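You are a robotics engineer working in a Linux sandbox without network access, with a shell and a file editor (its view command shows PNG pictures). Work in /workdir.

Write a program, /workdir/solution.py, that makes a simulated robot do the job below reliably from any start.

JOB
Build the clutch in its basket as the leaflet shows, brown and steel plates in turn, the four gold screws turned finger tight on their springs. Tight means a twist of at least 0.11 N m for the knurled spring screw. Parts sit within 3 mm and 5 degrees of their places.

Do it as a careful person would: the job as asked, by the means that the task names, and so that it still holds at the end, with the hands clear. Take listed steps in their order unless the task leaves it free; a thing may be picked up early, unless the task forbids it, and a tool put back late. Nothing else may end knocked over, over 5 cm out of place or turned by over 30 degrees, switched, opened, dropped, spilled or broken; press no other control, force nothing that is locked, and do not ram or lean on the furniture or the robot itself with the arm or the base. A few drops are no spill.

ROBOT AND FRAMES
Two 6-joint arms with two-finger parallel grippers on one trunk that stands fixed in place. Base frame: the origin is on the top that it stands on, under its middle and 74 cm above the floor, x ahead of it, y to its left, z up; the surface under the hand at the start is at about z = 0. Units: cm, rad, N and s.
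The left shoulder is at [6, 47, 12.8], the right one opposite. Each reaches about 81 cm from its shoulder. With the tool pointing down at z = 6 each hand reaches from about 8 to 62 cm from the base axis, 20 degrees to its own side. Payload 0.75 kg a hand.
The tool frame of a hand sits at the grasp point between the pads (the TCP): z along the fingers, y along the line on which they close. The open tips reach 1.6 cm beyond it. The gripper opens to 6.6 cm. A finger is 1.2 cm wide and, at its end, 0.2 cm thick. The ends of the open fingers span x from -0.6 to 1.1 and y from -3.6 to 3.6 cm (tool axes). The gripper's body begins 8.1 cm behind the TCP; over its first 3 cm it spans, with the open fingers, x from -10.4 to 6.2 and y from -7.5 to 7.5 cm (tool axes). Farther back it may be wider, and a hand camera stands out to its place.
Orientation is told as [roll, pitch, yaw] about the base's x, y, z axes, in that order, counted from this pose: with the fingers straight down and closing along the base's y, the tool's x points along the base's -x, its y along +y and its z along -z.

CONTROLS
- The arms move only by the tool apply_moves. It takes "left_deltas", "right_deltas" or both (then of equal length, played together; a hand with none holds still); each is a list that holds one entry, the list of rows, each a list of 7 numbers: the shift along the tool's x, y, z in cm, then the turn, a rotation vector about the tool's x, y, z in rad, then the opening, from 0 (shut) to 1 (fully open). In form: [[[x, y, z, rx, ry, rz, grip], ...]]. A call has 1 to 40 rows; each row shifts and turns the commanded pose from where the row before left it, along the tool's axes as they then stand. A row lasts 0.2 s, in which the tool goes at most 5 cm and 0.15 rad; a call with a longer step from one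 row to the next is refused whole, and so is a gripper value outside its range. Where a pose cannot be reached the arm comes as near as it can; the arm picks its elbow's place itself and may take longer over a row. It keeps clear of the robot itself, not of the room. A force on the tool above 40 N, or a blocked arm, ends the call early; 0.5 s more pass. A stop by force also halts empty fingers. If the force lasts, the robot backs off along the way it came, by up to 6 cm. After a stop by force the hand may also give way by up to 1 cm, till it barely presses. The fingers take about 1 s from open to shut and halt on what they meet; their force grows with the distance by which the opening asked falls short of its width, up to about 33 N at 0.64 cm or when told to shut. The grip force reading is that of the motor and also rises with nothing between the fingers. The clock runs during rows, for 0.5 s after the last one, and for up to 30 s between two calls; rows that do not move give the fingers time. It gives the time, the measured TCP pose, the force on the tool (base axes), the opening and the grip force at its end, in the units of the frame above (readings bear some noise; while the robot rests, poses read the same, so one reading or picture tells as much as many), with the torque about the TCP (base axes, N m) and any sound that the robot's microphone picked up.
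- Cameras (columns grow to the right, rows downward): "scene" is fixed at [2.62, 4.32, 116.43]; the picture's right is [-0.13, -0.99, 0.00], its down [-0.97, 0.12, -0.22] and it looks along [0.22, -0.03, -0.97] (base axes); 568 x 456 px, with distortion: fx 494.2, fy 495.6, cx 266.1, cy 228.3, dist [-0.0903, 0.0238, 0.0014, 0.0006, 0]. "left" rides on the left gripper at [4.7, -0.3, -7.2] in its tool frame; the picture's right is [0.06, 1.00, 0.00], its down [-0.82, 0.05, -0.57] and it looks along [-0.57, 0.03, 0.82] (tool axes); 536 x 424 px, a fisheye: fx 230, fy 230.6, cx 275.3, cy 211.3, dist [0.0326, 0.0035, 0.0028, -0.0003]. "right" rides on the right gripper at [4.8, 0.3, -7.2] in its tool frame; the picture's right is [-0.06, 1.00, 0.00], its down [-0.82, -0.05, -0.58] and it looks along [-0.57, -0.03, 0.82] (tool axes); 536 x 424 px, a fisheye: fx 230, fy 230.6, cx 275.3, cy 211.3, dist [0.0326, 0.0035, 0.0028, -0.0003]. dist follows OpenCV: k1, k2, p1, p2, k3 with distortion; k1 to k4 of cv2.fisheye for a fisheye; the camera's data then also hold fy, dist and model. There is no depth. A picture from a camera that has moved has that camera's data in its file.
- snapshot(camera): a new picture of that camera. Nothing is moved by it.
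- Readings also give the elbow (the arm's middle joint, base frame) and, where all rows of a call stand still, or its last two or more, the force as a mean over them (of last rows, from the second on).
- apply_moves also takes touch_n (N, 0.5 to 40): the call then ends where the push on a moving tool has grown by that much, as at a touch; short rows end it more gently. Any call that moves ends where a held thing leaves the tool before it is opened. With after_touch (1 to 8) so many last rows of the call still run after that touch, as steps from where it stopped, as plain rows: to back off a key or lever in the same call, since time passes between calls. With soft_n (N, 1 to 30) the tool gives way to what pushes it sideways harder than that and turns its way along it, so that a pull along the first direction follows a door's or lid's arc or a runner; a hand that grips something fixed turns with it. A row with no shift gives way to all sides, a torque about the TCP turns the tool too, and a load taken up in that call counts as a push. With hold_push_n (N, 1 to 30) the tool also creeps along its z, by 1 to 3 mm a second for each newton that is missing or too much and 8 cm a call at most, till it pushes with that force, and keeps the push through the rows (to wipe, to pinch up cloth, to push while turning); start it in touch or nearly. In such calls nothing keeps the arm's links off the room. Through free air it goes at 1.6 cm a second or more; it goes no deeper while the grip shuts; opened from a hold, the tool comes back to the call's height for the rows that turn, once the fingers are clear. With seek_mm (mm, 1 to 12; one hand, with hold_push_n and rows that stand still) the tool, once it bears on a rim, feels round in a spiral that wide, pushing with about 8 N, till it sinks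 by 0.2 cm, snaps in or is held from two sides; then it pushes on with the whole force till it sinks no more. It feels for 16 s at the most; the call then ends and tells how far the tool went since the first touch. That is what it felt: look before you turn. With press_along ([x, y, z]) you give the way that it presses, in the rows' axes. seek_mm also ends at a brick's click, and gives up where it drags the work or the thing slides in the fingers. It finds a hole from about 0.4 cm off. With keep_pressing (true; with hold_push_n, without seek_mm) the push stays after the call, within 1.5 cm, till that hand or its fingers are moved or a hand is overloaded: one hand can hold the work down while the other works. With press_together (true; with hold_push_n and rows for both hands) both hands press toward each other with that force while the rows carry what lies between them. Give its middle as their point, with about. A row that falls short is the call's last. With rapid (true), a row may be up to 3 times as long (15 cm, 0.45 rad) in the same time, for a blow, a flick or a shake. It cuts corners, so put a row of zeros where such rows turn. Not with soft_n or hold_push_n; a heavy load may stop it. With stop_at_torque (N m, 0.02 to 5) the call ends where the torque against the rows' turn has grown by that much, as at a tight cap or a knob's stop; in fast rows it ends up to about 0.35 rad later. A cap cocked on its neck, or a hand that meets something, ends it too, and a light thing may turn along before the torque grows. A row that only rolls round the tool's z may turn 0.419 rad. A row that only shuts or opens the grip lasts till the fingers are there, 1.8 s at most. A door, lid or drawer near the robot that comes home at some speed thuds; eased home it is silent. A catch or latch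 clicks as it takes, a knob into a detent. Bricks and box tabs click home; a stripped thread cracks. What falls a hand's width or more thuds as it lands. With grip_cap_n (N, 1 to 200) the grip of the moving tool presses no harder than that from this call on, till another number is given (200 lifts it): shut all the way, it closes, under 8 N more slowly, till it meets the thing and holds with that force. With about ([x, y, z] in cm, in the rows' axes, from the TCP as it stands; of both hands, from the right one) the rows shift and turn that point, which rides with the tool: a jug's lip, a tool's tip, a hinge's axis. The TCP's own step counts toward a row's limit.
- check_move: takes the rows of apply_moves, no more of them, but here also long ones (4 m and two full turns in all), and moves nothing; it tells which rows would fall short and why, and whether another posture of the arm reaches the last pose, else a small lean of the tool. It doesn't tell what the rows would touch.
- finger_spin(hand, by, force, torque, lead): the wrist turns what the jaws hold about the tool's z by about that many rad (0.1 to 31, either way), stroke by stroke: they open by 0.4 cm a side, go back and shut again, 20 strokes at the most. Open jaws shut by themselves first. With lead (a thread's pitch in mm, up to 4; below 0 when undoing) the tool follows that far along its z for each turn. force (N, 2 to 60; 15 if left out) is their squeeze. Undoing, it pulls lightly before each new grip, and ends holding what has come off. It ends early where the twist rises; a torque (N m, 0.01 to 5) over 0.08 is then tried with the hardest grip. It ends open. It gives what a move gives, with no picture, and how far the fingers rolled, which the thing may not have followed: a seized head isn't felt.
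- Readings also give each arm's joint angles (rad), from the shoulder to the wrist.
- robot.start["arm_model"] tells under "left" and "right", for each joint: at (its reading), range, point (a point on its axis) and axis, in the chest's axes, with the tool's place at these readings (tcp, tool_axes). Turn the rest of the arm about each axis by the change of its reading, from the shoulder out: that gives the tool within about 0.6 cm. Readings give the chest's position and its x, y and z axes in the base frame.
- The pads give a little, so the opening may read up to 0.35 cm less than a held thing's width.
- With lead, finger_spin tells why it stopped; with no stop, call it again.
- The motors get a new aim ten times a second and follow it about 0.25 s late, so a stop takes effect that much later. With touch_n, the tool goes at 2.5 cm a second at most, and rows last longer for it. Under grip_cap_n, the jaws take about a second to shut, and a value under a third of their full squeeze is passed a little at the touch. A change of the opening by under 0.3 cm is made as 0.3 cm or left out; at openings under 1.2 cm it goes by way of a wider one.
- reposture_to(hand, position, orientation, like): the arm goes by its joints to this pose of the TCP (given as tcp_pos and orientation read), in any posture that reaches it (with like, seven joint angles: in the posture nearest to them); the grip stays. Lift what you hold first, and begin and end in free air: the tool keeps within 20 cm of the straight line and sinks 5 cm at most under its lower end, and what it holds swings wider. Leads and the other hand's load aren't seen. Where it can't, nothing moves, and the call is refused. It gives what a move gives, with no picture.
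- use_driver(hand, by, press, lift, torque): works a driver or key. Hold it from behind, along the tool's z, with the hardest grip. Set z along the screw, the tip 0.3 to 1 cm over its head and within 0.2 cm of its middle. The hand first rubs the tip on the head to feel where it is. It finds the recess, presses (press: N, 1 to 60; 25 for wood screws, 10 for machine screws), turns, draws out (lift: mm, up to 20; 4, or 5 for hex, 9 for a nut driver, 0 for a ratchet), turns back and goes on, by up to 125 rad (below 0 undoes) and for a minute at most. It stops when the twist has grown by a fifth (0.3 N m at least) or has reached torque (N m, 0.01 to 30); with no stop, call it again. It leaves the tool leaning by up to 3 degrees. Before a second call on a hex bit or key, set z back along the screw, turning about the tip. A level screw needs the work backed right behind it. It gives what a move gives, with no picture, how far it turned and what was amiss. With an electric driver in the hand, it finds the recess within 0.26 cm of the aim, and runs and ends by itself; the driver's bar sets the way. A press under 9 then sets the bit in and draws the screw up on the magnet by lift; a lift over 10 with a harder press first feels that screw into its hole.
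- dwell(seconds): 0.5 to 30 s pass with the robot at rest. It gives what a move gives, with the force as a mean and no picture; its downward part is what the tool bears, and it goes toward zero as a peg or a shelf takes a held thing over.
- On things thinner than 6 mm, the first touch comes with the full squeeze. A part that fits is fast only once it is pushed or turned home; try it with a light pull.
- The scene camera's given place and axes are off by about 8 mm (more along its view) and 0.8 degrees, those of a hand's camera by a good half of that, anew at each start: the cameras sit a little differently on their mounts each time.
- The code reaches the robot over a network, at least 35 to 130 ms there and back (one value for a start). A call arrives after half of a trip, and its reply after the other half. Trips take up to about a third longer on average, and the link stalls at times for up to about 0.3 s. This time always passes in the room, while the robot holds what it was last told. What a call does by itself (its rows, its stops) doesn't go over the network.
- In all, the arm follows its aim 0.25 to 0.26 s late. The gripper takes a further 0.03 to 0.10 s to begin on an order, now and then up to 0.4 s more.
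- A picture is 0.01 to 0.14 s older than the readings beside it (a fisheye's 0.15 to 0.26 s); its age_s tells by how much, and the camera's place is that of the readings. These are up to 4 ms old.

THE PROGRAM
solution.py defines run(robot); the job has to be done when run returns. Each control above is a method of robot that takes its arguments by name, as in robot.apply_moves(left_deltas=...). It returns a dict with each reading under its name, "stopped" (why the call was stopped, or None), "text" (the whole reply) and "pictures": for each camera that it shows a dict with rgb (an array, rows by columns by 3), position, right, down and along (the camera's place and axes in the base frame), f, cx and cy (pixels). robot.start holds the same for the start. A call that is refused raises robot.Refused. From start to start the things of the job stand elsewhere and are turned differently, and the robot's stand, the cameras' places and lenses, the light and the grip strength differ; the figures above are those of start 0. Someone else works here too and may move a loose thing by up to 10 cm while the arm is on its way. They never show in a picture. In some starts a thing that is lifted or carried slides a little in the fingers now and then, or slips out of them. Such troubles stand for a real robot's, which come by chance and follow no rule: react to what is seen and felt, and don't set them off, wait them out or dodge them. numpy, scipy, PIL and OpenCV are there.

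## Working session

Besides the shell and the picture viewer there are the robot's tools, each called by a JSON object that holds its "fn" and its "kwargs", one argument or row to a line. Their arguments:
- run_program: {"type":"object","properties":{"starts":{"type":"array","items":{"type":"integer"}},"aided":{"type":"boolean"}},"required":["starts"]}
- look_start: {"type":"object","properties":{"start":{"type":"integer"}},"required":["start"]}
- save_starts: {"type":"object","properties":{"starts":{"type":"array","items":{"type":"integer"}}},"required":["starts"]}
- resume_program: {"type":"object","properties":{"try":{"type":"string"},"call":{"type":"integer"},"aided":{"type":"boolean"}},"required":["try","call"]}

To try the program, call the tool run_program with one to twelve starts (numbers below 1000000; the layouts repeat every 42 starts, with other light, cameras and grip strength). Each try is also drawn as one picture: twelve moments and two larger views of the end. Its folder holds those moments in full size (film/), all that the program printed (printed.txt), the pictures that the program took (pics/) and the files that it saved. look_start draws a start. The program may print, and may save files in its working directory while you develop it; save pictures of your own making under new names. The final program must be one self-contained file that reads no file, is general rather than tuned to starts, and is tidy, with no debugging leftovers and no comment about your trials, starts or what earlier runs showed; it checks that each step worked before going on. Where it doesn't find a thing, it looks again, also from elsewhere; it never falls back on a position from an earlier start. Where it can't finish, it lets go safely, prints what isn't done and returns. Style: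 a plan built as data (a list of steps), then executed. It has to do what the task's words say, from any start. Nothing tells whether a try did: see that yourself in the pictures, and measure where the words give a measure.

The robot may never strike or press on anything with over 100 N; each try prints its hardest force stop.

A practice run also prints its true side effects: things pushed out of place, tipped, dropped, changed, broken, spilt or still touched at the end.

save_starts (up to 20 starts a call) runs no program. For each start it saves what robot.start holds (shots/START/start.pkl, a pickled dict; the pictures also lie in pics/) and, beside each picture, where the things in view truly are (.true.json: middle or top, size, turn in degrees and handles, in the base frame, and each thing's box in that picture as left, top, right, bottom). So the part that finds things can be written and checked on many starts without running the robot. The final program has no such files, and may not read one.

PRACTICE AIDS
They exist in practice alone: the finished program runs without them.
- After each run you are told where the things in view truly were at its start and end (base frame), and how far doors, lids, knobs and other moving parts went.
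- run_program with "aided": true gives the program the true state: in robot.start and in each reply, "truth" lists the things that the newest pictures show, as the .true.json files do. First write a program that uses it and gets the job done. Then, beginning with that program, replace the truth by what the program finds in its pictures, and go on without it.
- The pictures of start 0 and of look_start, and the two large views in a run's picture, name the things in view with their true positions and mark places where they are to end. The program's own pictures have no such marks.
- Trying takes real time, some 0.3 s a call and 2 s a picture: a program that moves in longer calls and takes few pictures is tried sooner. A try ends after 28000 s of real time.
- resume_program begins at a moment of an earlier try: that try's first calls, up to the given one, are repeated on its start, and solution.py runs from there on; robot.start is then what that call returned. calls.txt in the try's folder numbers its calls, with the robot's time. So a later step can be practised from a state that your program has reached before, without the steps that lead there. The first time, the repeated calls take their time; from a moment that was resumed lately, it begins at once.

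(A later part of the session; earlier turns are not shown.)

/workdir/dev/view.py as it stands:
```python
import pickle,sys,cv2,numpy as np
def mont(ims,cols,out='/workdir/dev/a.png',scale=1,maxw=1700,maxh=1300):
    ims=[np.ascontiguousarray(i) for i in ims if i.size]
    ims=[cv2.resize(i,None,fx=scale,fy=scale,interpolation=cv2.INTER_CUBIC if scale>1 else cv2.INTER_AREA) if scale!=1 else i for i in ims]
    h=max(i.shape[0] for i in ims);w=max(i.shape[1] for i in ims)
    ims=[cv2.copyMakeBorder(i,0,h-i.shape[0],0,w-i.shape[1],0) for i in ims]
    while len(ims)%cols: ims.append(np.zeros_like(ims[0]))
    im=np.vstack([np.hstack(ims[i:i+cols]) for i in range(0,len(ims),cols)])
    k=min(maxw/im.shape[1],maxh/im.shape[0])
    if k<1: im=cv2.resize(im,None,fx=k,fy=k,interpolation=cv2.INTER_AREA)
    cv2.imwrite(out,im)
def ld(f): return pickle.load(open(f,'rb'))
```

```bash
cd /workdir && cat src/00_geometry.py src/10_camera.py src/15_colours.py src/20_shapes.py
```

```text
"""Build the clutch pack: five plates, the lifter, the pressure plate, four springs and four screws.

The arms' readings are only roughly true, so every grasp and every insertion is steered by
fitting models of the parts to the hand cameras' pictures. Units: cm, rad, N.
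"""
from dataclasses import dataclass

import cv2
import numpy as np
from scipy import ndimage
from scipy.optimize import least_squares
from scipy.spatial.transform import Rotation

X, Y, Z = np.eye(3)


class Trouble(Exception):
    """A step did not work out."""


class Stopped(Trouble):
    """The robot ended a move early."""


# ---------------------------------------------------------------- poses (4 x 4 matrices)

def rot(vector):
    return cv2.Rodrigues(np.asarray(vector, float))[0]


def rotvec(matrix):
    skew = np.array([matrix[2, 1] - matrix[1, 2], matrix[0, 2] - matrix[2, 0], matrix[1, 0] - matrix[0, 1]]) / 2
    sine, cosine = np.sqrt(skew @ skew), (np.trace(matrix) - 1) / 2
    if cosine < -0.9:
        return Rotation.from_matrix(matrix).as_rotvec()
    return skew * (np.arctan2(sine, cosine) / sine if sine > 1e-12 else 1.0)


def cross(a, b):
    return np.array([a[1] * b[2] - a[2] * b[1], a[2] * b[0] - a[0] * b[2], a[0] * b[1] - a[1] * b[0]])


def frame(axes=None, at=(0, 0, 0)):
    pose = np.eye(4)
    pose[:3, 3] = at
    if axes is not None:
        pose[:3, :3] = axes
    return pose


def shift(x, y, z):
    return frame(at=(x, y, z))


def yawed(angle):
    return frame(rot(angle * Z))


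def inverse(pose):
    return frame(pose[:3, :3].T, -pose[:3, :3].T @ pose[:3, 3])


def carry(pose, points):
    return np.asarray(points, float) @ pose[:3, :3].T + pose[:3, 3]


def nudge(six):
    return frame(rot(six[3:]), six[:3])


def difference(a, b):
    """Shift and turn from pose a to pose b, in the axes of a."""
    step = inverse(a) @ b
    return np.r_[step[:3, 3], rotvec(step[:3, :3])]


def blend(a, b, share):
    return a @ nudge(difference(a, b) * share)


def unit(vectors):
    return vectors / (np.linalg.norm(vectors, axis=-1, keepdims=True) + 1e-12)


def squared_up(matrix):
    u, _, v = np.linalg.svd(matrix)
    return u @ v


def heading(pose):
    return np.arctan2(pose[1, 0], pose[0, 0])


def lean(pose):
    """Angle between the pose's z and the vertical."""
    return np.arccos(np.clip(pose[2, 2], -1, 1))


def apart(a, b):
    """Level distance between two poses."""
    return np.hypot(*(a[:2, 3] - b[:2, 3]))


def wrapped(angle, period=2 * np.pi):
    return (angle + period / 2) % period - period / 2


def turn_onto(a, b):
    """The least rotation that takes unit vector a to unit vector b."""
    axis = np.cross(a, b)
    if np.linalg.norm(axis) < 1e-9:
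        axis = np.cross(a, X if abs(a[0]) < 0.9 else Y)
    return rot(unit(axis) * np.arccos(np.clip(a @ b, -1, 1)))


# ---------------------------------------------------------------- pictures

class View:
    """A hand camera's picture with the place from which it was taken."""

    def __init__(self, picture, pose, white=(1, 1, 1)):
        self.pose = pose
        self.focal = np.array([picture["f"], picture.get("fy", picture["f"])])
        self.middle = np.array([picture["cx"], picture["cy"]])
        self.lens = np.array(picture["dist"], float)[:4]
        self.rgb = cv2.GaussianBlur(picture["rgb"].astype(np.float32), (0, 0), 0.6) * np.float32(white)
        self.clear = np.ones(self.rgb.shape[:2], np.float32)
        self.tool = self.angles = None

    @property
    def eye(self):
        return self.pose[:3, 3]

    def stretch(self, angle):
        square = angle * angle
        k = self.lens
        return 1 + square * (k[0] + square * (k[1] + square * (k[2] + square * k[3])))

    def project(self, points):
        local = (np.asarray(points, float) - self.eye) @ self.pose[:3, :3]
        radius = np.hypot(local[..., 0], local[..., 1]) + 1e-12
        angle = np.arctan2(radius, local[..., 2])
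        return local[..., :2] * (angle * self.stretch(angle) / radius)[..., None] * self.focal + self.middle

    def rays(self, pixels):
        flat = (np.asarray(pixels, float) - self.middle) / self.focal
        bent = np.hypot(flat[..., 0], flat[..., 1]) + 1e-12
        angle = bent
        for _ in range(6):
            angle = bent / self.stretch(angle)
        local = np.concatenate([flat * (np.sin(angle) / bent)[..., None], np.cos(angle)[..., None]], -1)
        return local @ self.pose[:3, :3].T

    def at_height(self, pixels, z):
        rays = self.rays(pixels)
        return self.eye + rays * ((z - self.eye[2]) / np.minimum(rays[..., 2], -1e-3))[..., None]

    def sample(self, image, pixels, smooth=cv2.INTER_LINEAR):
        pixels = np.asarray(pixels, np.float32)
        grid = pixels if pixels.ndim == 3 else pixels.reshape(1, -1, 2)
        values = cv2.remap(image, grid[..., 0], grid[..., 1], smooth)
        return values.reshape(pixels.shape[:-1] + image.shape[2:])

    def sees(self, points):
        return self.sample(self.clear, self.project(points)) > 0.5


@dataclass
class Edges:
    """Points on a model's edges; seen from outside, the body lies to the left of the direction."""
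    points: np.ndarray
    directions: np.ndarray

    def __add__(self, other):
        return Edges(np.vstack([self.points, other.points]), np.vstack([self.directions, other.directions]))

    def __len__(self):
        return len(self.points)

    def where(self, keep):
        return Edges(self.points[keep], self.directions[keep])

    def moved(self, pose):
        return Edges(carry(pose, self.points), self.directions @ pose[:3, :3].T)

    def reversed(self):
        return Edges(self.points, -self.directions)

    def mirrored(self):
        return self + Edges(self.points * [1, -1, 1], self.directions * [-1, 1, -1])

    def around(self, count, phase=0.0):
        return joined([self.moved(yawed(phase + 2 * np.pi * k / count)) for k in range(count)])


def joined(pieces):
    return Edges(np.vstack([e.points for e in pieces]), np.vstack([e.directions for e in pieces]))


def line(a, b, count, margin=0.12):
    a, b = np.array(a, float), np.array(b, float)
    return Edges(a + np.linspace(margin, 1 - margin, count)[:, None] * (b - a), np.tile(unit(b - a), (count, 1)))


def arc(radius, z, count, half=np.pi, centre=(0, 0)):
    angle = half * (2 * (np.arange(count) + 0.5) / count - 1)
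    c, s = np.cos(angle), np.sin(angle)
    return Edges(np.c_[centre[0] + radius * c, centre[1] + radius * s, np.full(count, z)], np.c_[-s, c, 0 * c])


def edge_normals(view, edges):
    """The edges' pixels, and there the unit vectors along the edge and out of the body."""
    pixels = view.project(edges.points)
    along = unit(view.project(edges.points + 0.01 * edges.directions) - pixels)
    return pixels, along, along[:, ::-1] * [-1, 1]


def find_edges(view, edges, reach, judge=None):
    """Search across each model edge for the picture's edge; judge(inner, outer) rates the colours beside it."""
    pixels, along, out = edge_normals(view, edges)
    steps = np.arange(-reach - 2.5, reach + 2.51, 0.5)
    across = pixels[:, None] + out[:, None] * steps[:, None]
    profile = sum(view.sample(view.rgb, across + side * along[:, None], cv2.INTER_CUBIC) for side in (-1, 0, 1)) / 3
    slope = np.linalg.norm(profile[:, 5:-3] - profile[:, 3:-5], axis=2)
    before, here, after = slope[:, :-2], slope[:, 1:-1], slope[:, 2:]
    steps = steps[5:-5]
    score = np.minimum(here, 25) * ((here > before) & (here >= after) & (here > 3.5))
    if judge is not None:
        score = score * judge(profile[:, 1:-9], profile[:, 9:-1])
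    rows, best = np.arange(len(pixels)), (score * np.exp(-0.8 * (steps / reach) ** 2)).argmax(1)
    before, here, after = before[rows, best], here[rows, best], after[rows, best]
    offset = steps[best] + np.clip(0.25 * (before - after) / np.minimum(before - 2 * here + after, -1e-6), -0.3, 0.3)
    return pixels + out * offset[:, None], out, np.clip(score[rows, best] / 12, 0, 1)


@dataclass
class Fit:
    pose: np.ndarray
    support: float
    count: int
    covariance: np.ndarray

    @property
    def spread(self):
        return np.sqrt(np.diag(self.covariance))


def fit_edges(views, outline, pose, sigma, reaches, prior=None):
    """Refine a pose so that outline(view, pose), a list of (edges, judge), meets the pictures' edges.

    sigma is the uncertainty of the prior pose: shifts along and turns about its own axes.
    """
    prior = pose if prior is None else prior
    stiffness = np.diag(1 / np.square(sigma))
    normal, support, count = stiffness, 0.0, 0
    for reach in reaches:
        found = [(view, edges.points, *find_edges(view, edges.moved(pose), reach, judge))
                 for view in views for edges, judge in outline(view, pose) if len(edges)]
        if not found:
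            return Fit(pose, 0.0, 0, np.diag(np.square(sigma)))
        trust = np.concatenate([entry[4] for entry in found])

        def misses(trial):
            return np.concatenate([((view.project(carry(trial, points)) - seen) * out).sum(1)
                                   for view, points, seen, out, _ in found])

        miss = misses(pose)
        slopes = np.stack([(misses(pose @ nudge(step)) - miss) / 1e-4 for step in 1e-4 * np.eye(6)], 1)
        step, off = np.zeros(6), difference(prior, pose)
        for width in np.geomspace(max(reach, 1.0), max(reach / 5, 0.35), 5):
            weight = trust / (1 + ((miss + slopes @ step) / width) ** 2) / max(0.6, reach / 3) ** 2
            normal = slopes.T @ (slopes * weight[:, None]) + stiffness
            step = -np.linalg.solve(normal, slopes.T @ (weight * miss) + stiffness @ off)
        pose = pose @ nudge(step)
        count = len(trust)
        support = float(np.mean((trust > 0.25) & (np.abs(miss + slopes @ step) < 0.9)))
    return Fit(pose, support, count, np.linalg.inv(normal))


# ---------------------------------------------------------------- colours

def ramp(value, low, high):
    return np.clip((value - low) / (high - low), 0, 1)


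def tints(rgb):
    """Logarithms of red over green and of green over blue; both are zero for bare metal."""
    logs = np.log(np.maximum(rgb, 0) + 6)
    return logs[..., 0] - logs[..., 1], logs[..., 1] - logs[..., 2]


def blueness(rgb):
    return (rgb[..., 2] - rgb[..., 0]) / (rgb[..., 2] + rgb[..., 0] + 10)


def blue_inside(inner, outer):
    return ramp(blueness(inner) - blueness(outer), 0.1, 0.22)


def darker_inside(inner, outer):
    return ramp(outer.sum(-1) / (inner.sum(-1) + 1), 1.15, 1.5)
# ---------------------------------------------------------------- shapes

def flanks(eye, radius, low, high, count, centre=(0, 0)):
    """The two side lines of an upright cylinder's outline as seen from eye."""
    toward = eye[:2] - centre
    spread = np.arccos(min(0.999, radius / (np.linalg.norm(toward) + 1e-9)))
    right, left = (centre + radius * np.array([np.cos(a), np.sin(a)])
                   for a in np.arctan2(toward[1], toward[0]) + np.array([spread, -spread]))
    return line((*right, low), (*right, high), count) + line((*left, high), (*left, low), count)


def beyond(*overshoots):
    """Signed distance to a body, from how far a point lies past it along each of its axes."""
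    return np.sqrt(sum(np.maximum(over, 0) ** 2 for over in overshoots)) + np.minimum(np.maximum.reduce(overshoots), 0)


@dataclass
class Tube:
    radius: float
    low: float
    high: float
    bore: float = 0.0
    centre: tuple = (0, 0)

    @property
    def size(self):
        return np.hypot(np.hypot(*self.centre) + self.radius, max(abs(self.low), abs(self.high)))

    def distance(self, points):
        radius = np.hypot(points[..., 0] - self.centre[0], points[..., 1] - self.centre[1])
        across = np.maximum(radius - self.radius, self.bore - radius) if self.bore else radius - self.radius
        return beyond(across, np.maximum(points[..., 2] - self.high, self.low - points[..., 2]))

    def rim(self, eye, z, count):
        edges = arc(self.radius, z, count, centre=self.centre)
        return edges if eye[2] > z else edges.reversed()

    def edges(self, eye, count):
        """The rims and the side lines."""
        edges = self.rim(eye, self.high, count) + self.rim(eye, self.low, count)
        if np.hypot(*(eye[:2] - self.centre)) > 1.5 * self.radius and self.high - self.low > 0.5:
            edges += flanks(eye, self.radius, self.low, self.high, max(3, count // 4), self.centre)
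        return edges


@dataclass
class Block:
    centre: tuple
    half: tuple

    @property
    def size(self):
        return np.linalg.norm(np.abs(self.centre) + self.half)

    def distance(self, points):
        return beyond(*np.moveaxis(np.abs(points - self.centre) - self.half, -1, 0))

    def top(self, spacing):
        """The edges of the upper face."""
        corners = [np.add(self.centre, np.multiply(self.half, (x, y, 1))) for x, y in ((1, -1), (1, 1), (-1, 1), (-1, -1))]
        return joined([line(a, b, max(2, int(np.linalg.norm(b - a) / spacing)), min(0.3, 0.3 / np.linalg.norm(b - a)))
                       for a, b in zip(corners, corners[1:] + corners[:1])])


class Shape:
    """A body made of solids, with the edges by which a picture shows its pose."""
    solids = ()

    @property
    def size(self):
        return max(solid.size for solid in self.solids)

    def distance(self, points):
        return np.minimum.reduce([solid.distance(points) for solid in self.solids])

    def inside(self, points):
        return self.distance(points) < -0.03


RAY_STEPS = np.r_[np.arange(0.15, 3, 0.09), np.arange(3, 26, 0.2)]


def in_sight(view, points, bodies):
    """Which points the picture shows; bodies is a list of (shape, pose) that may stand in the way."""
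    seen = view.sees(points)
    for shape, pose in bodies:
        if seen.any():
            local = carry(inverse(pose), points[seen])
            toward = unit(carry(inverse(pose), view.eye) - local)
            steps = RAY_STEPS[RAY_STEPS < min(13.0, np.linalg.norm(local, axis=1).max() + shape.size)]
            seen[seen] = ~shape.inside(local[:, None] + toward[:, None] * steps[:, None]).any(1)
    return seen


def outline_of(shape, others=(), groups=slice(None)):
    def outline(view, pose):
        bodies = [(shape, pose), *others]
        return [(edges.where(in_sight(view, carry(pose, edges.points), bodies)), judge)
                for edges, judge in shape.edges(carry(inverse(pose), view.eye))[groups]]
    return outline
```

```bash
cd /workdir && cat src/25_clutch.py src/30_arm.py
```

```text
# ---------------------------------------------------------------- the clutch

POST_OFFSET, POST_TOP, POST_RADIUS = 1.905, 9.05, 0.56
BASE_HALF, BASE_TOP, BASKET_TOP, HUB_TOP, HUB_FLANGE, SHAFT_TOP = 8.48, 1.2, 6.8, 6.3, 4.7, 5.67
POSTS = POST_OFFSET * np.array([[1, 1], [-1, 1], [-1, -1], [1, -1]])


def clutch_height(x, y):
    radius, angle = np.hypot(x, y), np.arctan2(y, x)
    off_slot = np.abs(radius * np.sin(wrapped(angle, np.pi / 4)))
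    off_groove = np.abs(radius * np.sin(wrapped(angle - np.pi / 6, np.pi / 3)))
    layers = [
        (np.hypot(np.abs(x) - POST_OFFSET, np.abs(y) - POST_OFFSET) < POST_RADIUS, POST_TOP),
        (radius < 0.88, SHAFT_TOP),
        (radius < 1.3, 5.27),
        ((radius > 3.34) & ((radius < 3.73) | ((radius < 4.06) & (off_groove > 0.7))), HUB_TOP),
        ((radius > 5.6) & (radius < 6.07) & (off_slot > 0.75), BASKET_TOP),
        (radius < 5.38, HUB_FLANGE),
        (radius < 6.07, 4.2),
        (radius < 7.1, 2.6),
        (np.hypot(np.abs(x) - 7.38, np.abs(y) - 7.38) < 0.5, 1.75),
        (np.maximum(np.abs(x), np.abs(y)) < BASE_HALF, BASE_TOP)]
    return np.select([where for where, _ in layers], [height for _, height in layers], 0.0)


class Clutch:
    """The empty basket and hub on their blue base; the origin is on the table under the middle."""
    CELL, HALF = 0.05, 9.0
    size = 13.0
    grid = np.arange(-HALF, HALF + CELL / 2, CELL)
    relief = ndimage.grey_erosion(clutch_height(*np.meshgrid(grid, grid, indexing="ij")), size=3)
    base = line((BASE_HALF, -BASE_HALF, BASE_TOP), (BASE_HALF, BASE_HALF, BASE_TOP), 24, 0.03).around(4)
    holes = arc(0.285, POST_TOP, 12, centre=POSTS[0]).around(4)
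    details = joined([
        arc(0.604, 1.36, 10, centre=(7.38, 7.38)).around(4),
        arc(0.55, 8.96, 14, centre=POSTS[0]).around(4),
        line((6.011, 0.985, BASKET_TOP), (5.624, 2.329, BASKET_TOP), 4).mirrored().around(8),
        arc(3.34, HUB_TOP, 40),
        arc(3.73, HUB_TOP, 3, 0.12).around(6, np.pi / 6),
        line((4.058, 0, HUB_TOP), (3.846, 1.334, HUB_TOP), 3, 0.2).mirrored().around(6),
        arc(5.38, HUB_FLANGE, 40),
        arc(0.883, SHAFT_TOP, 14),
        line((1.39, 0, 5.27), (0.695, 1.204, 5.27), 3, 0.2).around(6)])

    @classmethod
    def inside(cls, points):
        cells = np.clip(np.rint((points[..., :2] + cls.HALF) / cls.CELL).astype(int), 0, len(cls.grid) - 1)
        return points[..., 2] < cls.relief[cells[..., 0], cells[..., 1]] - 0.02

    @classmethod
    def edges(cls, eye):
        sides = joined([flanks(eye, POST_RADIUS, 6.0, 8.6, 5, centre) for centre in POSTS])
        return [(cls.base, blue_inside), (cls.holes, darker_inside), (cls.details + sides, None)]


# ---------------------------------------------------------------- the hand

FULL_OPENING = 6.6
TIP = np.array([0.32, 0.0, 1.61])
TIP_NEAR, TIP_FAR = np.array([0.81, 0, 1.615]), np.array([-0.167, 0, 1.6])
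FINGER_FAR, FINGER_NEAR = np.array([-2.39, 0.614, -4.47]), np.array([1.345, 1.349, -1.07])
TIP_BACK = TIP_NEAR + 0.182 * Y
DOWN = np.diag([-1.0, 1.0, -1.0])


def hand_axes(azimuth, slant=0.0):
    """The camera looks toward azimuth; with slant the fingers point that way too."""
    return rot(azimuth * Z) @ rot(-slant * Y) @ DOWN


def finger_edges(opening):
    edges = line(TIP_FAR, TIP_NEAR, 5, 0.2) + line(FINGER_FAR, TIP_FAR, 24, 0.06) + line(TIP_BACK, FINGER_NEAR, 12, 0.1)
    return edges.reversed().moved(shift(0, opening / 2, 0)).mirrored()


def mask_hand(view, tool, opening):
    """Mark where the picture shows neither the fingers nor the rim of the lens."""
    root = TIP_FAR + 1.5 * (FINGER_FAR - TIP_FAR)
    knuckle = TIP_BACK + 1.8 * (FINGER_NEAR - TIP_BACK)
    corners = np.array([root, TIP_FAR, TIP_NEAR, TIP_BACK, knuckle, knuckle + [1.5, 0.5, 0], knuckle + [1.5, 40, 0], root + 40 * Y, root])
    border = np.vstack([np.linspace(a, b, 24) for a, b in zip(corners, corners[1:])]) + opening / 2 * Y
    clear = np.zeros(view.clear.shape, np.uint8)
    cv2.circle(clear, tuple(int(c) for c in view.middle), int(1.16 * view.focal[0]), 1, -1)
    clear[int(view.project(carry(tool, FINGER_FAR))[1]):] = 0
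    for side in (1, -1):
        cv2.fillPoly(clear, [np.rint(view.project(carry(tool, border * [1, side, 1]))).astype(np.int32)], 0)
    view.clear = cv2.erode(clear, cv2.getStructuringElement(cv2.MORPH_ELLIPSE, (7, 7)), borderValue=0).astype(np.float32)


def camera_mount(picture, reading, opening):
    """The camera's pose in the tool frame, from where the fingers lie in its picture."""
    axes = squared_up(np.array([picture["right"], picture["down"], picture["along"]], float).T)
    view = View(picture, inverse(reading) @ frame(axes, picture["position"]))
    edges = finger_edges(opening)
    out = edge_normals(view, edges)[2]
    shade = np.log(view.rgb.mean(2) + 10)
    best, best_score = None, -np.inf
    steps = np.arange(-1.69, 1.7, 0.13)
    for z in steps:
        shifts = np.stack(np.meshgrid(steps, steps, [z]), -1).reshape(-1, 3)
        pixels = view.project(edges.points + shifts[:, None])
        score = np.clip(view.sample(shade, pixels + 2 * out) - view.sample(shade, pixels - 2 * out), -0.3, 0.5).mean(1)
        if score.max() > best_score:
            best, best_score = shifts[score.argmax()], score.max()
    fit = fit_edges([view], lambda *_: [(edges, darker_inside)], shift(*best), [0.5] * 3 + [0.006] * 3, (4, 2, 1.5, 1.5), np.eye(4))
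    return inverse(fit.pose) @ view.pose, fit.support


# ---------------------------------------------------------------- the arms

JOINTS = [0, 1, 3, 4, 5, 6]
TICK = 0.00175


def angle_about(axis, a, b):
    return np.arctan2(axis @ cross(a, b), a @ b - (a @ axis) * (b @ axis))


class Linkage:
    """An arm's ideal geometry: waist, shoulder, elbow and a ball wrist."""

    def __init__(self, model, chest):
        self.rest = np.array(model["at"])[JOINTS]
        self.limits = np.array(model["range"])[JOINTS]
        self.points = carry(chest, np.array(model["point"])[JOINTS])
        self.axes = unit(np.array(model["axis"])[JOINTS]) @ chest[:3, :3].T
        self.rest_tool = chest @ frame(squared_up(np.array(model["tool_axes"], float).T), model["tcp"])

    def links(self, angles):
        moved = [np.eye(4)]
        for point, axis, angle in zip(self.points, self.axes, angles - self.rest):
            turn = rot(axis * angle)
            moved.append(moved[-1] @ frame(turn, point - turn @ point))
        return moved[1:]

    def tool(self, angles):
        return self.links(angles)[-1] @ self.rest_tool

    def solve(self, pose):
        """Joint angles for a tool pose, elbow up and wrist bent down; None beyond the reach."""
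        waist, lift, bend, twist, pitch, roll = self.axes
        shoulder, elbow, wrist = self.points[[1, 2, 4]]
        motion = pose @ inverse(self.rest_tool)
        goal, upper, fore = carry(motion, wrist) - shoulder, elbow - shoulder, wrist - elbow
        cosine = (goal @ goal - upper @ upper - fore @ fore) / (2 * np.sqrt((upper @ upper) * (fore @ fore)))
        if abs(cosine) > 1:
            return None
        first = angle_about(waist, wrist - shoulder, goal)
        third = np.arccos(cosine) - angle_about(bend, upper, fore)
        second = angle_about(lift, upper + rot(bend * third) @ fore, rot(-waist * first) @ goal)
        left = (rot(waist * first) @ rot(lift * second) @ rot(bend * third)).T @ motion[:3, :3]
        fifth = np.arccos(np.clip(-twist @ left @ roll, -1, 1)) - np.arccos(-twist @ roll)
        fifth *= np.sign(angle_about(pitch, -twist, roll))
        fourth = angle_about(twist, rot(pitch * fifth) @ roll, left @ roll)
        sixth = angle_about(roll, pitch, (rot(twist * fourth) @ rot(pitch * fifth)).T @ left @ pitch)
        return wrapped(self.rest + np.array([first, second, third, fourth, fifth, sixth]))


class Arm:
    """One arm: where its hand truly is, and how to bring it somewhere in spite of the joints' friction."""
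    ERROR_SIZES = np.r_[0.03, 0.012, 0.012, 0.06, 0.05, 0.06, 2.0, 2.0, 0.3, 0.008, 0.008, 0.008, 0.06, 0.06, 0.08, 0.004, 0.004, 0.004]

    def __init__(self, robot, side):
        self.robot, self.side = robot, side
        start = robot.start
        chest = frame(squared_up(np.array(start["chest axes"], float).T), start["chest position"])
        self.linkage = Linkage(start["arm_model"][side], chest)
        self.set_errors(np.zeros(18))
        self.note(start)
        self.aim = self.angles.copy()
        self.sag = np.zeros(6)
        self.friction = np.array([0.003, 0.010, 0.010, 0.003, 0.003, 0.004])
        self.grip = 1.0
        self.white = np.ones(3)
        self.mount, self.mount_support = camera_mount(start["pictures"][side], self.linkage.tool(self.angles), self.opening)

    def set_errors(self, errors):
        """Offsets of the joints' readings, of the arm's foot and of the fingers."""
        self.errors = errors
        foot = frame(at=self.linkage.points[0])
        self.foot = foot @ nudge(errors[6:12]) @ inverse(foot)
        self.hand = nudge(errors[12:])

    def note(self, reply):
        self.reply = reply
        self.angles = np.array(reply[self.side + "_joint angles"], float)[JOINTS]
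        self.opening = float(reply[self.side + "_grip_width"])

    def tool_at(self, angles):
        return self.foot @ self.linkage.tool(angles + self.errors[:6]) @ self.hand

    @property
    def tool(self):
        return self.tool_at(self.angles)

    @property
    def shoulder(self):
        return carry(self.foot, self.linkage.points[1])

    def solve(self, pose):
        """The joints' readings at a true tool pose, or None where the arm cannot work well."""
        angles = self.linkage.solve(inverse(self.foot) @ pose @ inverse(self.hand))
        if angles is None:
            return None
        angles = wrapped(angles - self.errors[:6])
        low, high = self.linkage.limits.T
        fits = np.all((angles > low + 0.05) & (angles < high - 0.05)) and angles[2] > 0.45 and angles[4] > 0.25
        return angles if fits else None

    def view_from(self, picture):
        view = View(picture, self.tool @ self.mount, self.white)
        view.tool, view.angles = self.tool, self.angles
        mask_hand(view, view.tool, self.opening)
        return view

    def look(self):
        return self.view_from(self.robot.snapshot(camera=self.side)["pictures"][self.side])

    def send(self, rows, **options):
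        self.note(self.robot.apply_moves(**{self.side + "_deltas": [[[*map(float, row), self.grip] for row in rows]]}, **options))
        return self.reply["stopped"]

    def play(self, aims, pause=1):
        """Command a series of joint angles, one row each."""
        poses = [self.linkage.tool(angles) for angles in (self.aim, *aims)]
        rows = [difference(a, b) for a, b in zip(poses, poses[1:])] + [np.zeros(6)] * pause
        for first in range(0, len(rows), 40):
            stopped = self.send(rows[first:first + 40])
            if stopped:
                self.aim = self.angles + self.sag
                raise Stopped(f"the {self.side} arm was stopped: {stopped}")
        self.aim = np.array(aims[-1])

    def follow(self, path, pace=4.0, pause=1):
        """Go through joint postures, leading each joint by its friction; pace is in cm a row."""
        began, aims, last, lead = self.angles, [], self.angles, np.zeros(6)
        for angles in path:
            lead = self.friction * np.sign(angles - last) * (np.abs(angles - last) > 0.55 * TICK)
            before, after = aims[-1] if aims else self.aim, angles + self.sag + lead
            taken_up = last + self.sag + lead
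            if np.abs(taken_up - before).max() > 0.004 and np.abs(after - taken_up).max() > 0.02:
                aims += self.spaced(before, taken_up, 4.0)
            aims += self.spaced(aims[-1] if aims else self.aim, after, pace)
            began, last = last, angles
        self.play(aims, pause)
        lag = self.aim - self.angles
        moved = (self.angles - began) * np.sign(lead) > 1.5 * TICK
        self.sag = np.where(moved, lag - lead, np.clip(self.sag, lag - self.friction, lag + self.friction))

    def spaced(self, a, b, pace):
        rough = [self.linkage.tool(a + (b - a) * share) for share in np.linspace(0, 1, 7)]
        steps = np.array([difference(p, q) for p, q in zip(rough, rough[1:])])
        longest = max(np.linalg.norm(steps[:, :3], axis=1).max() / pace, np.linalg.norm(steps[:, 3:], axis=1).max() / min(0.13, 0.06 * pace))
        count = max(1, int(np.ceil(6 * longest)))
        return [a + (b - a) * (k + 1) / count for k in range(count)]

    def line_to(self, pose):
        """Postures along the straight way to a pose, or None where a part of it is out of reach."""
        start = self.tool
        step = difference(start, pose)
        count = int(np.ceil(max(np.linalg.norm(step[:3]) / 1.5, np.linalg.norm(step[3:]) / 0.12, 1e-3)))
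        path = [self.solve(blend(start, pose, (k + 1) / count)) for k in range(count)]
        if any(angles is None for angles in path) or np.abs(np.diff([self.angles, *path], axis=0)).max() > 0.8:
            return None
        return path

    def miss(self, pose):
        """How far the fingertips are from a pose, counting a turn as it shows 2 cm away."""
        step = difference(self.tool @ frame(at=TIP), pose @ frame(at=TIP))
        return np.linalg.norm(step[:3]) + 2 * max(0.0, np.linalg.norm(step[3:]) - 0.008)

    def move(self, pose, within=0.3, tries=4, pace=2.0):
        """Go straight to a pose and correct until the readings show it; tells whether they do."""
        for attempt in range(tries):
            if self.miss(pose) <= (within if attempt else min(within, 0.05)):
                return True
            path = self.line_to(pose)
            if path is None:
                raise Trouble(f"the {self.side} arm cannot reach a pose")
            self.follow(path, pace if attempt == 0 else 0.5)
        return self.miss(pose) <= within

    def set_opening(self, width, **options):
        self.grip = float(np.clip(width / FULL_OPENING, 0, 1))
        self.send([np.zeros(6)], **options)

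    def swing(self, angles, pause=2):
        self.follow([angles], 4.0, pause)

    def look_pose(self, target, azimuth, slant, distance, aside=0.0):
        """The tool pose that has a point in the free part of the picture."""
        axes = hand_axes(azimuth, slant)
        return frame(axes, target - axes @ (self.mount[:3, 3] + distance * unit(np.array([-0.12, aside, 1]))))

    def bearing(self, point):
        return np.arctan2(*(point[:2] - self.shoulder[:2])[::-1])

    def feel_friction(self):
        """Rock all joints to and fro: their lag tells the friction and the sag."""
        middle, lags = self.aim.copy(), []
        for side in (1, -1, 1, -1):
            goal = middle + 0.035 * side
            self.play([self.aim + (goal - self.aim) * share for share in (0.4, 0.7, 0.9, 1.0)], 2)
            lags.append(self.aim - self.angles)
        forth, back = lags[2], (lags[1] + lags[3]) / 2
        self.friction = np.clip(0.85 * (forth - back) / 2, 0.0, 0.025)
        self.sag = (forth + back) / 2
```

```bash
cd /workdir && cat src/40_calibration.py dev/build.py dev/xbase.py dev/rec.py dev/lib.py
```

```text
# ---------------------------------------------------------------- calibration on the clutch

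def fit_clutch_roughly(view, guess):
    wide = [3, 3, 2, 0.08, 0.08, 0.15]
    fit = fit_edges([view], outline_of(Clutch, groups=slice(1)), guess, wide, (36, 24, 14, 8, 4, 3))
    fits = [fit_edges([view], outline_of(Clutch), fit.pose @ yawed(turn), wide, (4, 3, 2, 1.5)) for turn in (0, np.pi / 2)]
    return max(fits, key=lambda fit: fit.support)


def find_clutch(view):
    """Try the model on every patch of blue."""
    blue = (blueness(view.rgb) > 0.12) & (view.clear > 0) & (view.rgb.max(2) > 30)
    patches, count = ndimage.label(ndimage.binary_closing(ndimage.binary_opening(blue), iterations=4))
    fits = []
    for patch in np.argsort(-np.bincount(patches.ravel(), minlength=count + 1)[1:])[:4] + 1:
        places = view.at_height(np.argwhere(patches == patch)[:, ::-1], BASE_TOP)[:, :2]
        middle, _, degrees = cv2.minAreaRect(places.astype(np.float32))
        for turn in (0.0, wrapped(np.radians(degrees), np.pi / 2)):
            fits.append(fit_clutch_roughly(view, shift(*middle, 0) @ yawed(turn)))
    fits = [fit for fit in fits if fit.support > 0.6 and fit.count > 200 and lean(fit.pose) < 0.25]
    return max(fits, key=lambda fit: fit.support, default=None)


@dataclass
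class Sighting:
    """The clutch as one picture shows it, in the tool frame."""
    angles: np.ndarray
    pose: np.ndarray
    weight: np.ndarray

    @classmethod
    def of(cls, view, fit):
        covariance = 4 * fit.covariance + np.diag(np.square([0.03] * 3 + [0.0015] * 3))
        return cls(view.angles, inverse(view.tool) @ fit.pose, np.linalg.inv(np.linalg.cholesky(covariance)))


def calibrate(arm, sightings, clutch, clutch_known):
    """Fit the arm's errors, and the clutch's place unless it is known, to the sightings."""
    sizes = arm.ERROR_SIZES if clutch_known else np.r_[arm.ERROR_SIZES[:6], 0.3, 0.3, arm.ERROR_SIZES[8:]]

    def placed(values):
        return clutch if clutch_known else shift(*values[18:20], 0) @ yawed(values[20])

    def misses(values):
        arm.set_errors(values[:18].copy())
        seen = [s.weight @ difference(s.pose, inverse(arm.tool_at(s.angles)) @ placed(values)) for s in sightings]
        return np.concatenate([*seen, values[:18] / sizes])

    first = arm.errors if clutch_known else np.r_[arm.errors, clutch[:2, 3], heading(clutch)]
    best = least_squares(misses, first, loss="soft_l1", f_scale=3.0, x_scale="jac", max_nfev=12).x
    return placed(best), np.sqrt(np.mean(misses(best)[:-18] ** 2))


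def varied(postures, count):
    """The first posture and others that differ most from each other, in a handy order."""
    scaled = np.array(postures) * [3, 2, 1.5, 1.5, 1.5, 0.6]
    chosen = [0]
    while len(chosen) < min(count, len(postures)):
        chosen.append(int(np.linalg.norm(scaled[:, None] - scaled[chosen], axis=2).min(1).argmax()))
    ordered = [chosen.pop(0)]
    while chosen:
        ordered.append(min(chosen, key=lambda k: np.abs(postures[k] - postures[ordered[-1]]).max()))
        chosen.remove(ordered[-1])
    return [postures[k] for k in ordered]
import sys,glob
parts=[open(f).read().strip('\n') for f in sorted(glob.glob('/workdir/src/*.py'))]
args=sys.argv[1:]
if args!=['final']:
    parts+=[open(f'/workdir/dev/{a}.py').read() for a in args]+[open('/workdir/dev/rec.py').read()]
open('/workdir/solution.py','w').write('\n\n\n'.join(parts)+'\n')
compile(open('/workdir/solution.py').read(),'solution','exec')
import pickle
VIEWS={}
def keep(name,v): VIEWS[name]=v; return v
def dump():
    pickle.dump({k:dict(v.__dict__,rgb=v.rgb.astype(np.float16),clear=v.clear>0) for k,v in VIEWS.items()},open('views.pkl','wb'))
def park(a):
    s=1 if a.side=='left' else -1
    a.swing(a.solve(frame(hand_axes(0),(24,s*45,24))))
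def setup(robot,sides=('right','left'),n=9):
    arms={s:Arm(robot,s) for s in('left','right')}
    fits=[find_clutch(a.view_from(robot.start['pictures'][s])) for s,a in arms.items()]
    f=max([f for f in fits if f],key=lambda f:f.support)
    clutch=shift(*f.pose[:2,3],0)@yawed(wrapped(heading(f.pose),np.pi))
    for a in arms.values(): a.feel_friction(); print(a.side,'friction',a.friction*1e3,'sag',a.sag*1e3)
    park(arms[[s for s in arms if s!=sides[0]][0]])
    for s in sides:
        a=arms[s];c=clutch[:3,3]+3*Z;out=a.bearing(c)
        poses=[a.look_pose(c,out+az,sl,d,asd) for sl in(.2,.45,0,.75,-.3) for az in(0,.8,-.8,1.6,-1.6,2.5,-2.5) for d in(27,23) for asd in(0,.3,-.3)]
        qs=[a.solve(p) for p in poses if carry(p,TIP)[2]>13 and carry(p,(0,0,-10))[0]<c[0]+12 and np.hypot(*carry(p,(0,0,-10))[:2])>20]
        qs=[q for q in qs if q is not None and q[2]>.6 and q[2]<2.4]
        S=[]
        for q in varied(qs,n):
            a.swing(q);v=a.look();f=fit_clutch_roughly(v,clutch)
            if f.support>.7:
                S.append(Sighting.of(v,f));e=difference(clutch,f.pose);clutch,rms=calibrate(a,S,clutch,s!=sides[0])
                print(s,'pred',e[:3],np.degrees(wrapped(e[3:],np.pi)),round(f.support,2),round(rms,2),'land',(a.angles-q)*1e3)
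            else: print(s,'bad',f.support,f.count)
        print(s,'errors',np.degrees(a.errors[:6]),a.errors[6:9],np.degrees(a.errors[9:12]),a.errors[12:15],np.degrees(a.errors[15:]))
        if s!=sides[-1]: park(a)
    print('clutch',clutch[:3,3],np.degrees(heading(clutch)))
    return arms,clutch
def truth_to_world(robot,clutch):
    br=[t['centre'] for t in robot.start['truth'] if 'brown' in t['name']]
    return clutch@shift(-min(t[0] for t in br)-4.5,19-min(t[1] for t in br),0)
def goto(a,pose,high=14):
    t=a.tool
    if carry(t,TIP)[2]<high-1 and apart(t,pose)>3: a.move(shift(0,0,high-carry(t,TIP)[2])@t,2,1,4)
    up=shift(0,0,max(0,high-carry(pose,TIP)[2]))@pose
    q=a.solve(up)
    if apart(a.tool,pose)>3 or np.linalg.norm(difference(a.tool,pose)[3:])>.5: a.swing(q if q is not None else a.solve(pose))
    a.move(pose,.3,2,3)
# ---- dev recorder
import pickle as _pk, time as _time
class Recorder:
    def __init__(s,robot):
        s._r=robot; s.start=robot.start; s.Refused=robot.Refused; s.log=[]; s.truth=robot.start.get('truth'); s.t=0
    @staticmethod
    def pack(r):
        r=dict(r)
        if r.get('pictures'):
            r['pictures']={k:{**p,'rgb':cv2.imencode('.png',p['rgb'])[1]} for k,p in r['pictures'].items()}
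        return r
    def __getattr__(s,name):
        def call(**kw):
            try: r=getattr(s._r,name)(**kw)
            except s.Refused as e:
                s.log.append((name,kw,str(e))); raise
            s.log.append((name,kw,s.pack(r))); s.t=r.get('t',s.t)
            if r.get('truth'): s.truth=r['truth']
            return r
        return call
    def save(s): _pk.dump((s.pack(s.start),s.log),open('rec.pkl','wb'))
_run=run
def run(robot):
    global REC
    np.set_printoptions(precision=2,suppress=True,linewidth=170)
    REC=r=Recorder(robot)
    try: _run(r)
    finally: r.save(); print('calls',len(r.log),'pics',sum(l[0]=='snapshot' for l in r.log),'cpu',round(_time.process_time()))
import glob,pickle,sys,json,time
sys.path.insert(0,'/workdir/dev')
from view import mont,ld
for _f in sorted(glob.glob('/workdir/src/*.py')): exec(compile(open(_f).read(),_f,'exec'),globals())
np.set_printoptions(precision=3,suppress=True,linewidth=160)
def read_tool(r,h): return frame(Rotation.from_euler('xyz',r[h+'_orientation']).as_matrix()@np.diag([-1.,1,-1]),r[h+'_tcp_pos'])
def read_cam(p): return frame(squared_up(np.array([p['right'],p['down'],p['along']]).T),p['position'])
def overlay(v,pts,sc=3,pad=12,gam=.8,cols=((0,255,0),(255,0,255),(0,255,255),(255,255,0))):
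    im=cv2.resize((255*np.clip(v.rgb[:,:,::-1]/255.,0,1)**gam).astype(np.uint8),None,fx=sc,fy=sc,interpolation=cv2.INTER_CUBIC)
    if not isinstance(pts,list): pts=[pts]
    al=[]
    for k,P in enumerate(pts):
        if not len(P): continue
        uv=v.project(P);al.append(uv)
        for p in (uv+.5)*sc-.5: cv2.circle(im,tuple(np.round(p).astype(int)),1,cols[k%len(cols)],-1)
    if pad is None or not al: return im[::-1,::-1]
    uv=np.vstack(al);a=np.maximum((uv.min(0)-pad)*sc,0).astype(int);b=((uv.max(0)+pad)*sc).astype(int)
    return im[a[1]:b[1],a[0]:b[0]][::-1,::-1]
def unpack(r):
    if isinstance(r,str): return r
    r=dict(r)
    if r.get('pictures'): r['pictures']={k:{**p,'rgb':cv2.imdecode(p['rgb'],-1)} for k,p in r['pictures'].items()}
    return r
class EndOfReplay(BaseException): pass
class Replay:
    class Refused(Exception): pass
    def __init__(s,d,stop=None):
        d=sorted(glob.glob(f'/workdir/runs/{d}*'))[0] if '/' not in d else d
        st,s.log=ld(d+'/rec.pkl'); s.start=unpack(st); s.i=0; s.stop=stop; s.truth=s.start.get('truth'); s.t=0; s.dir=d
    def __getattr__(s,name):
        def call(**kw):
            if s.i>=len(s.log) or s.i==s.stop: raise EndOfReplay()
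            n,k,r=s.log[s.i]
            if n!=name or (k.keys()!=kw.keys()) or k.get('camera')!=kw.get('camera'): raise EndOfReplay(f'diverged at {s.i}: {n} vs {name}')
            s.i+=1
            if isinstance(r,str): raise s.Refused(r)
            s.t=r.get('t',s.t)
            if r.get('truth'): s.truth=r['truth']
            return unpack(r)
        return call
def bgr(v,gam=.8): return (255*np.clip(v.rgb[::-1,::-1,::-1]/255.,0,1)**gam).astype(np.uint8)
def load_views(d):
    out={}
    for k,x in ld(sorted(glob.glob(f'/workdir/runs/{d}*'))[0]+'/views.pkl').items():
        v=View.__new__(View);v.__dict__.update(x);v.rgb=v.rgb.astype(np.float32);v.clear=v.clear.astype(np.float32);out[k]=v
    return out
def ortho(v,x0,x1,y0,y1,z,res=.05,gam=.8):
    g=np.stack(np.meshgrid(np.arange(x1,x0,-res),np.arange(y1,y0,-res),[z],indexing='ij'),-1)[:,:,0]
    im=v.sample(v.rgb,v.project(g),cv2.INTER_CUBIC);return (255*np.clip(im[:,:,::-1]/255.,0,1)**gam).astype(np.uint8)
```

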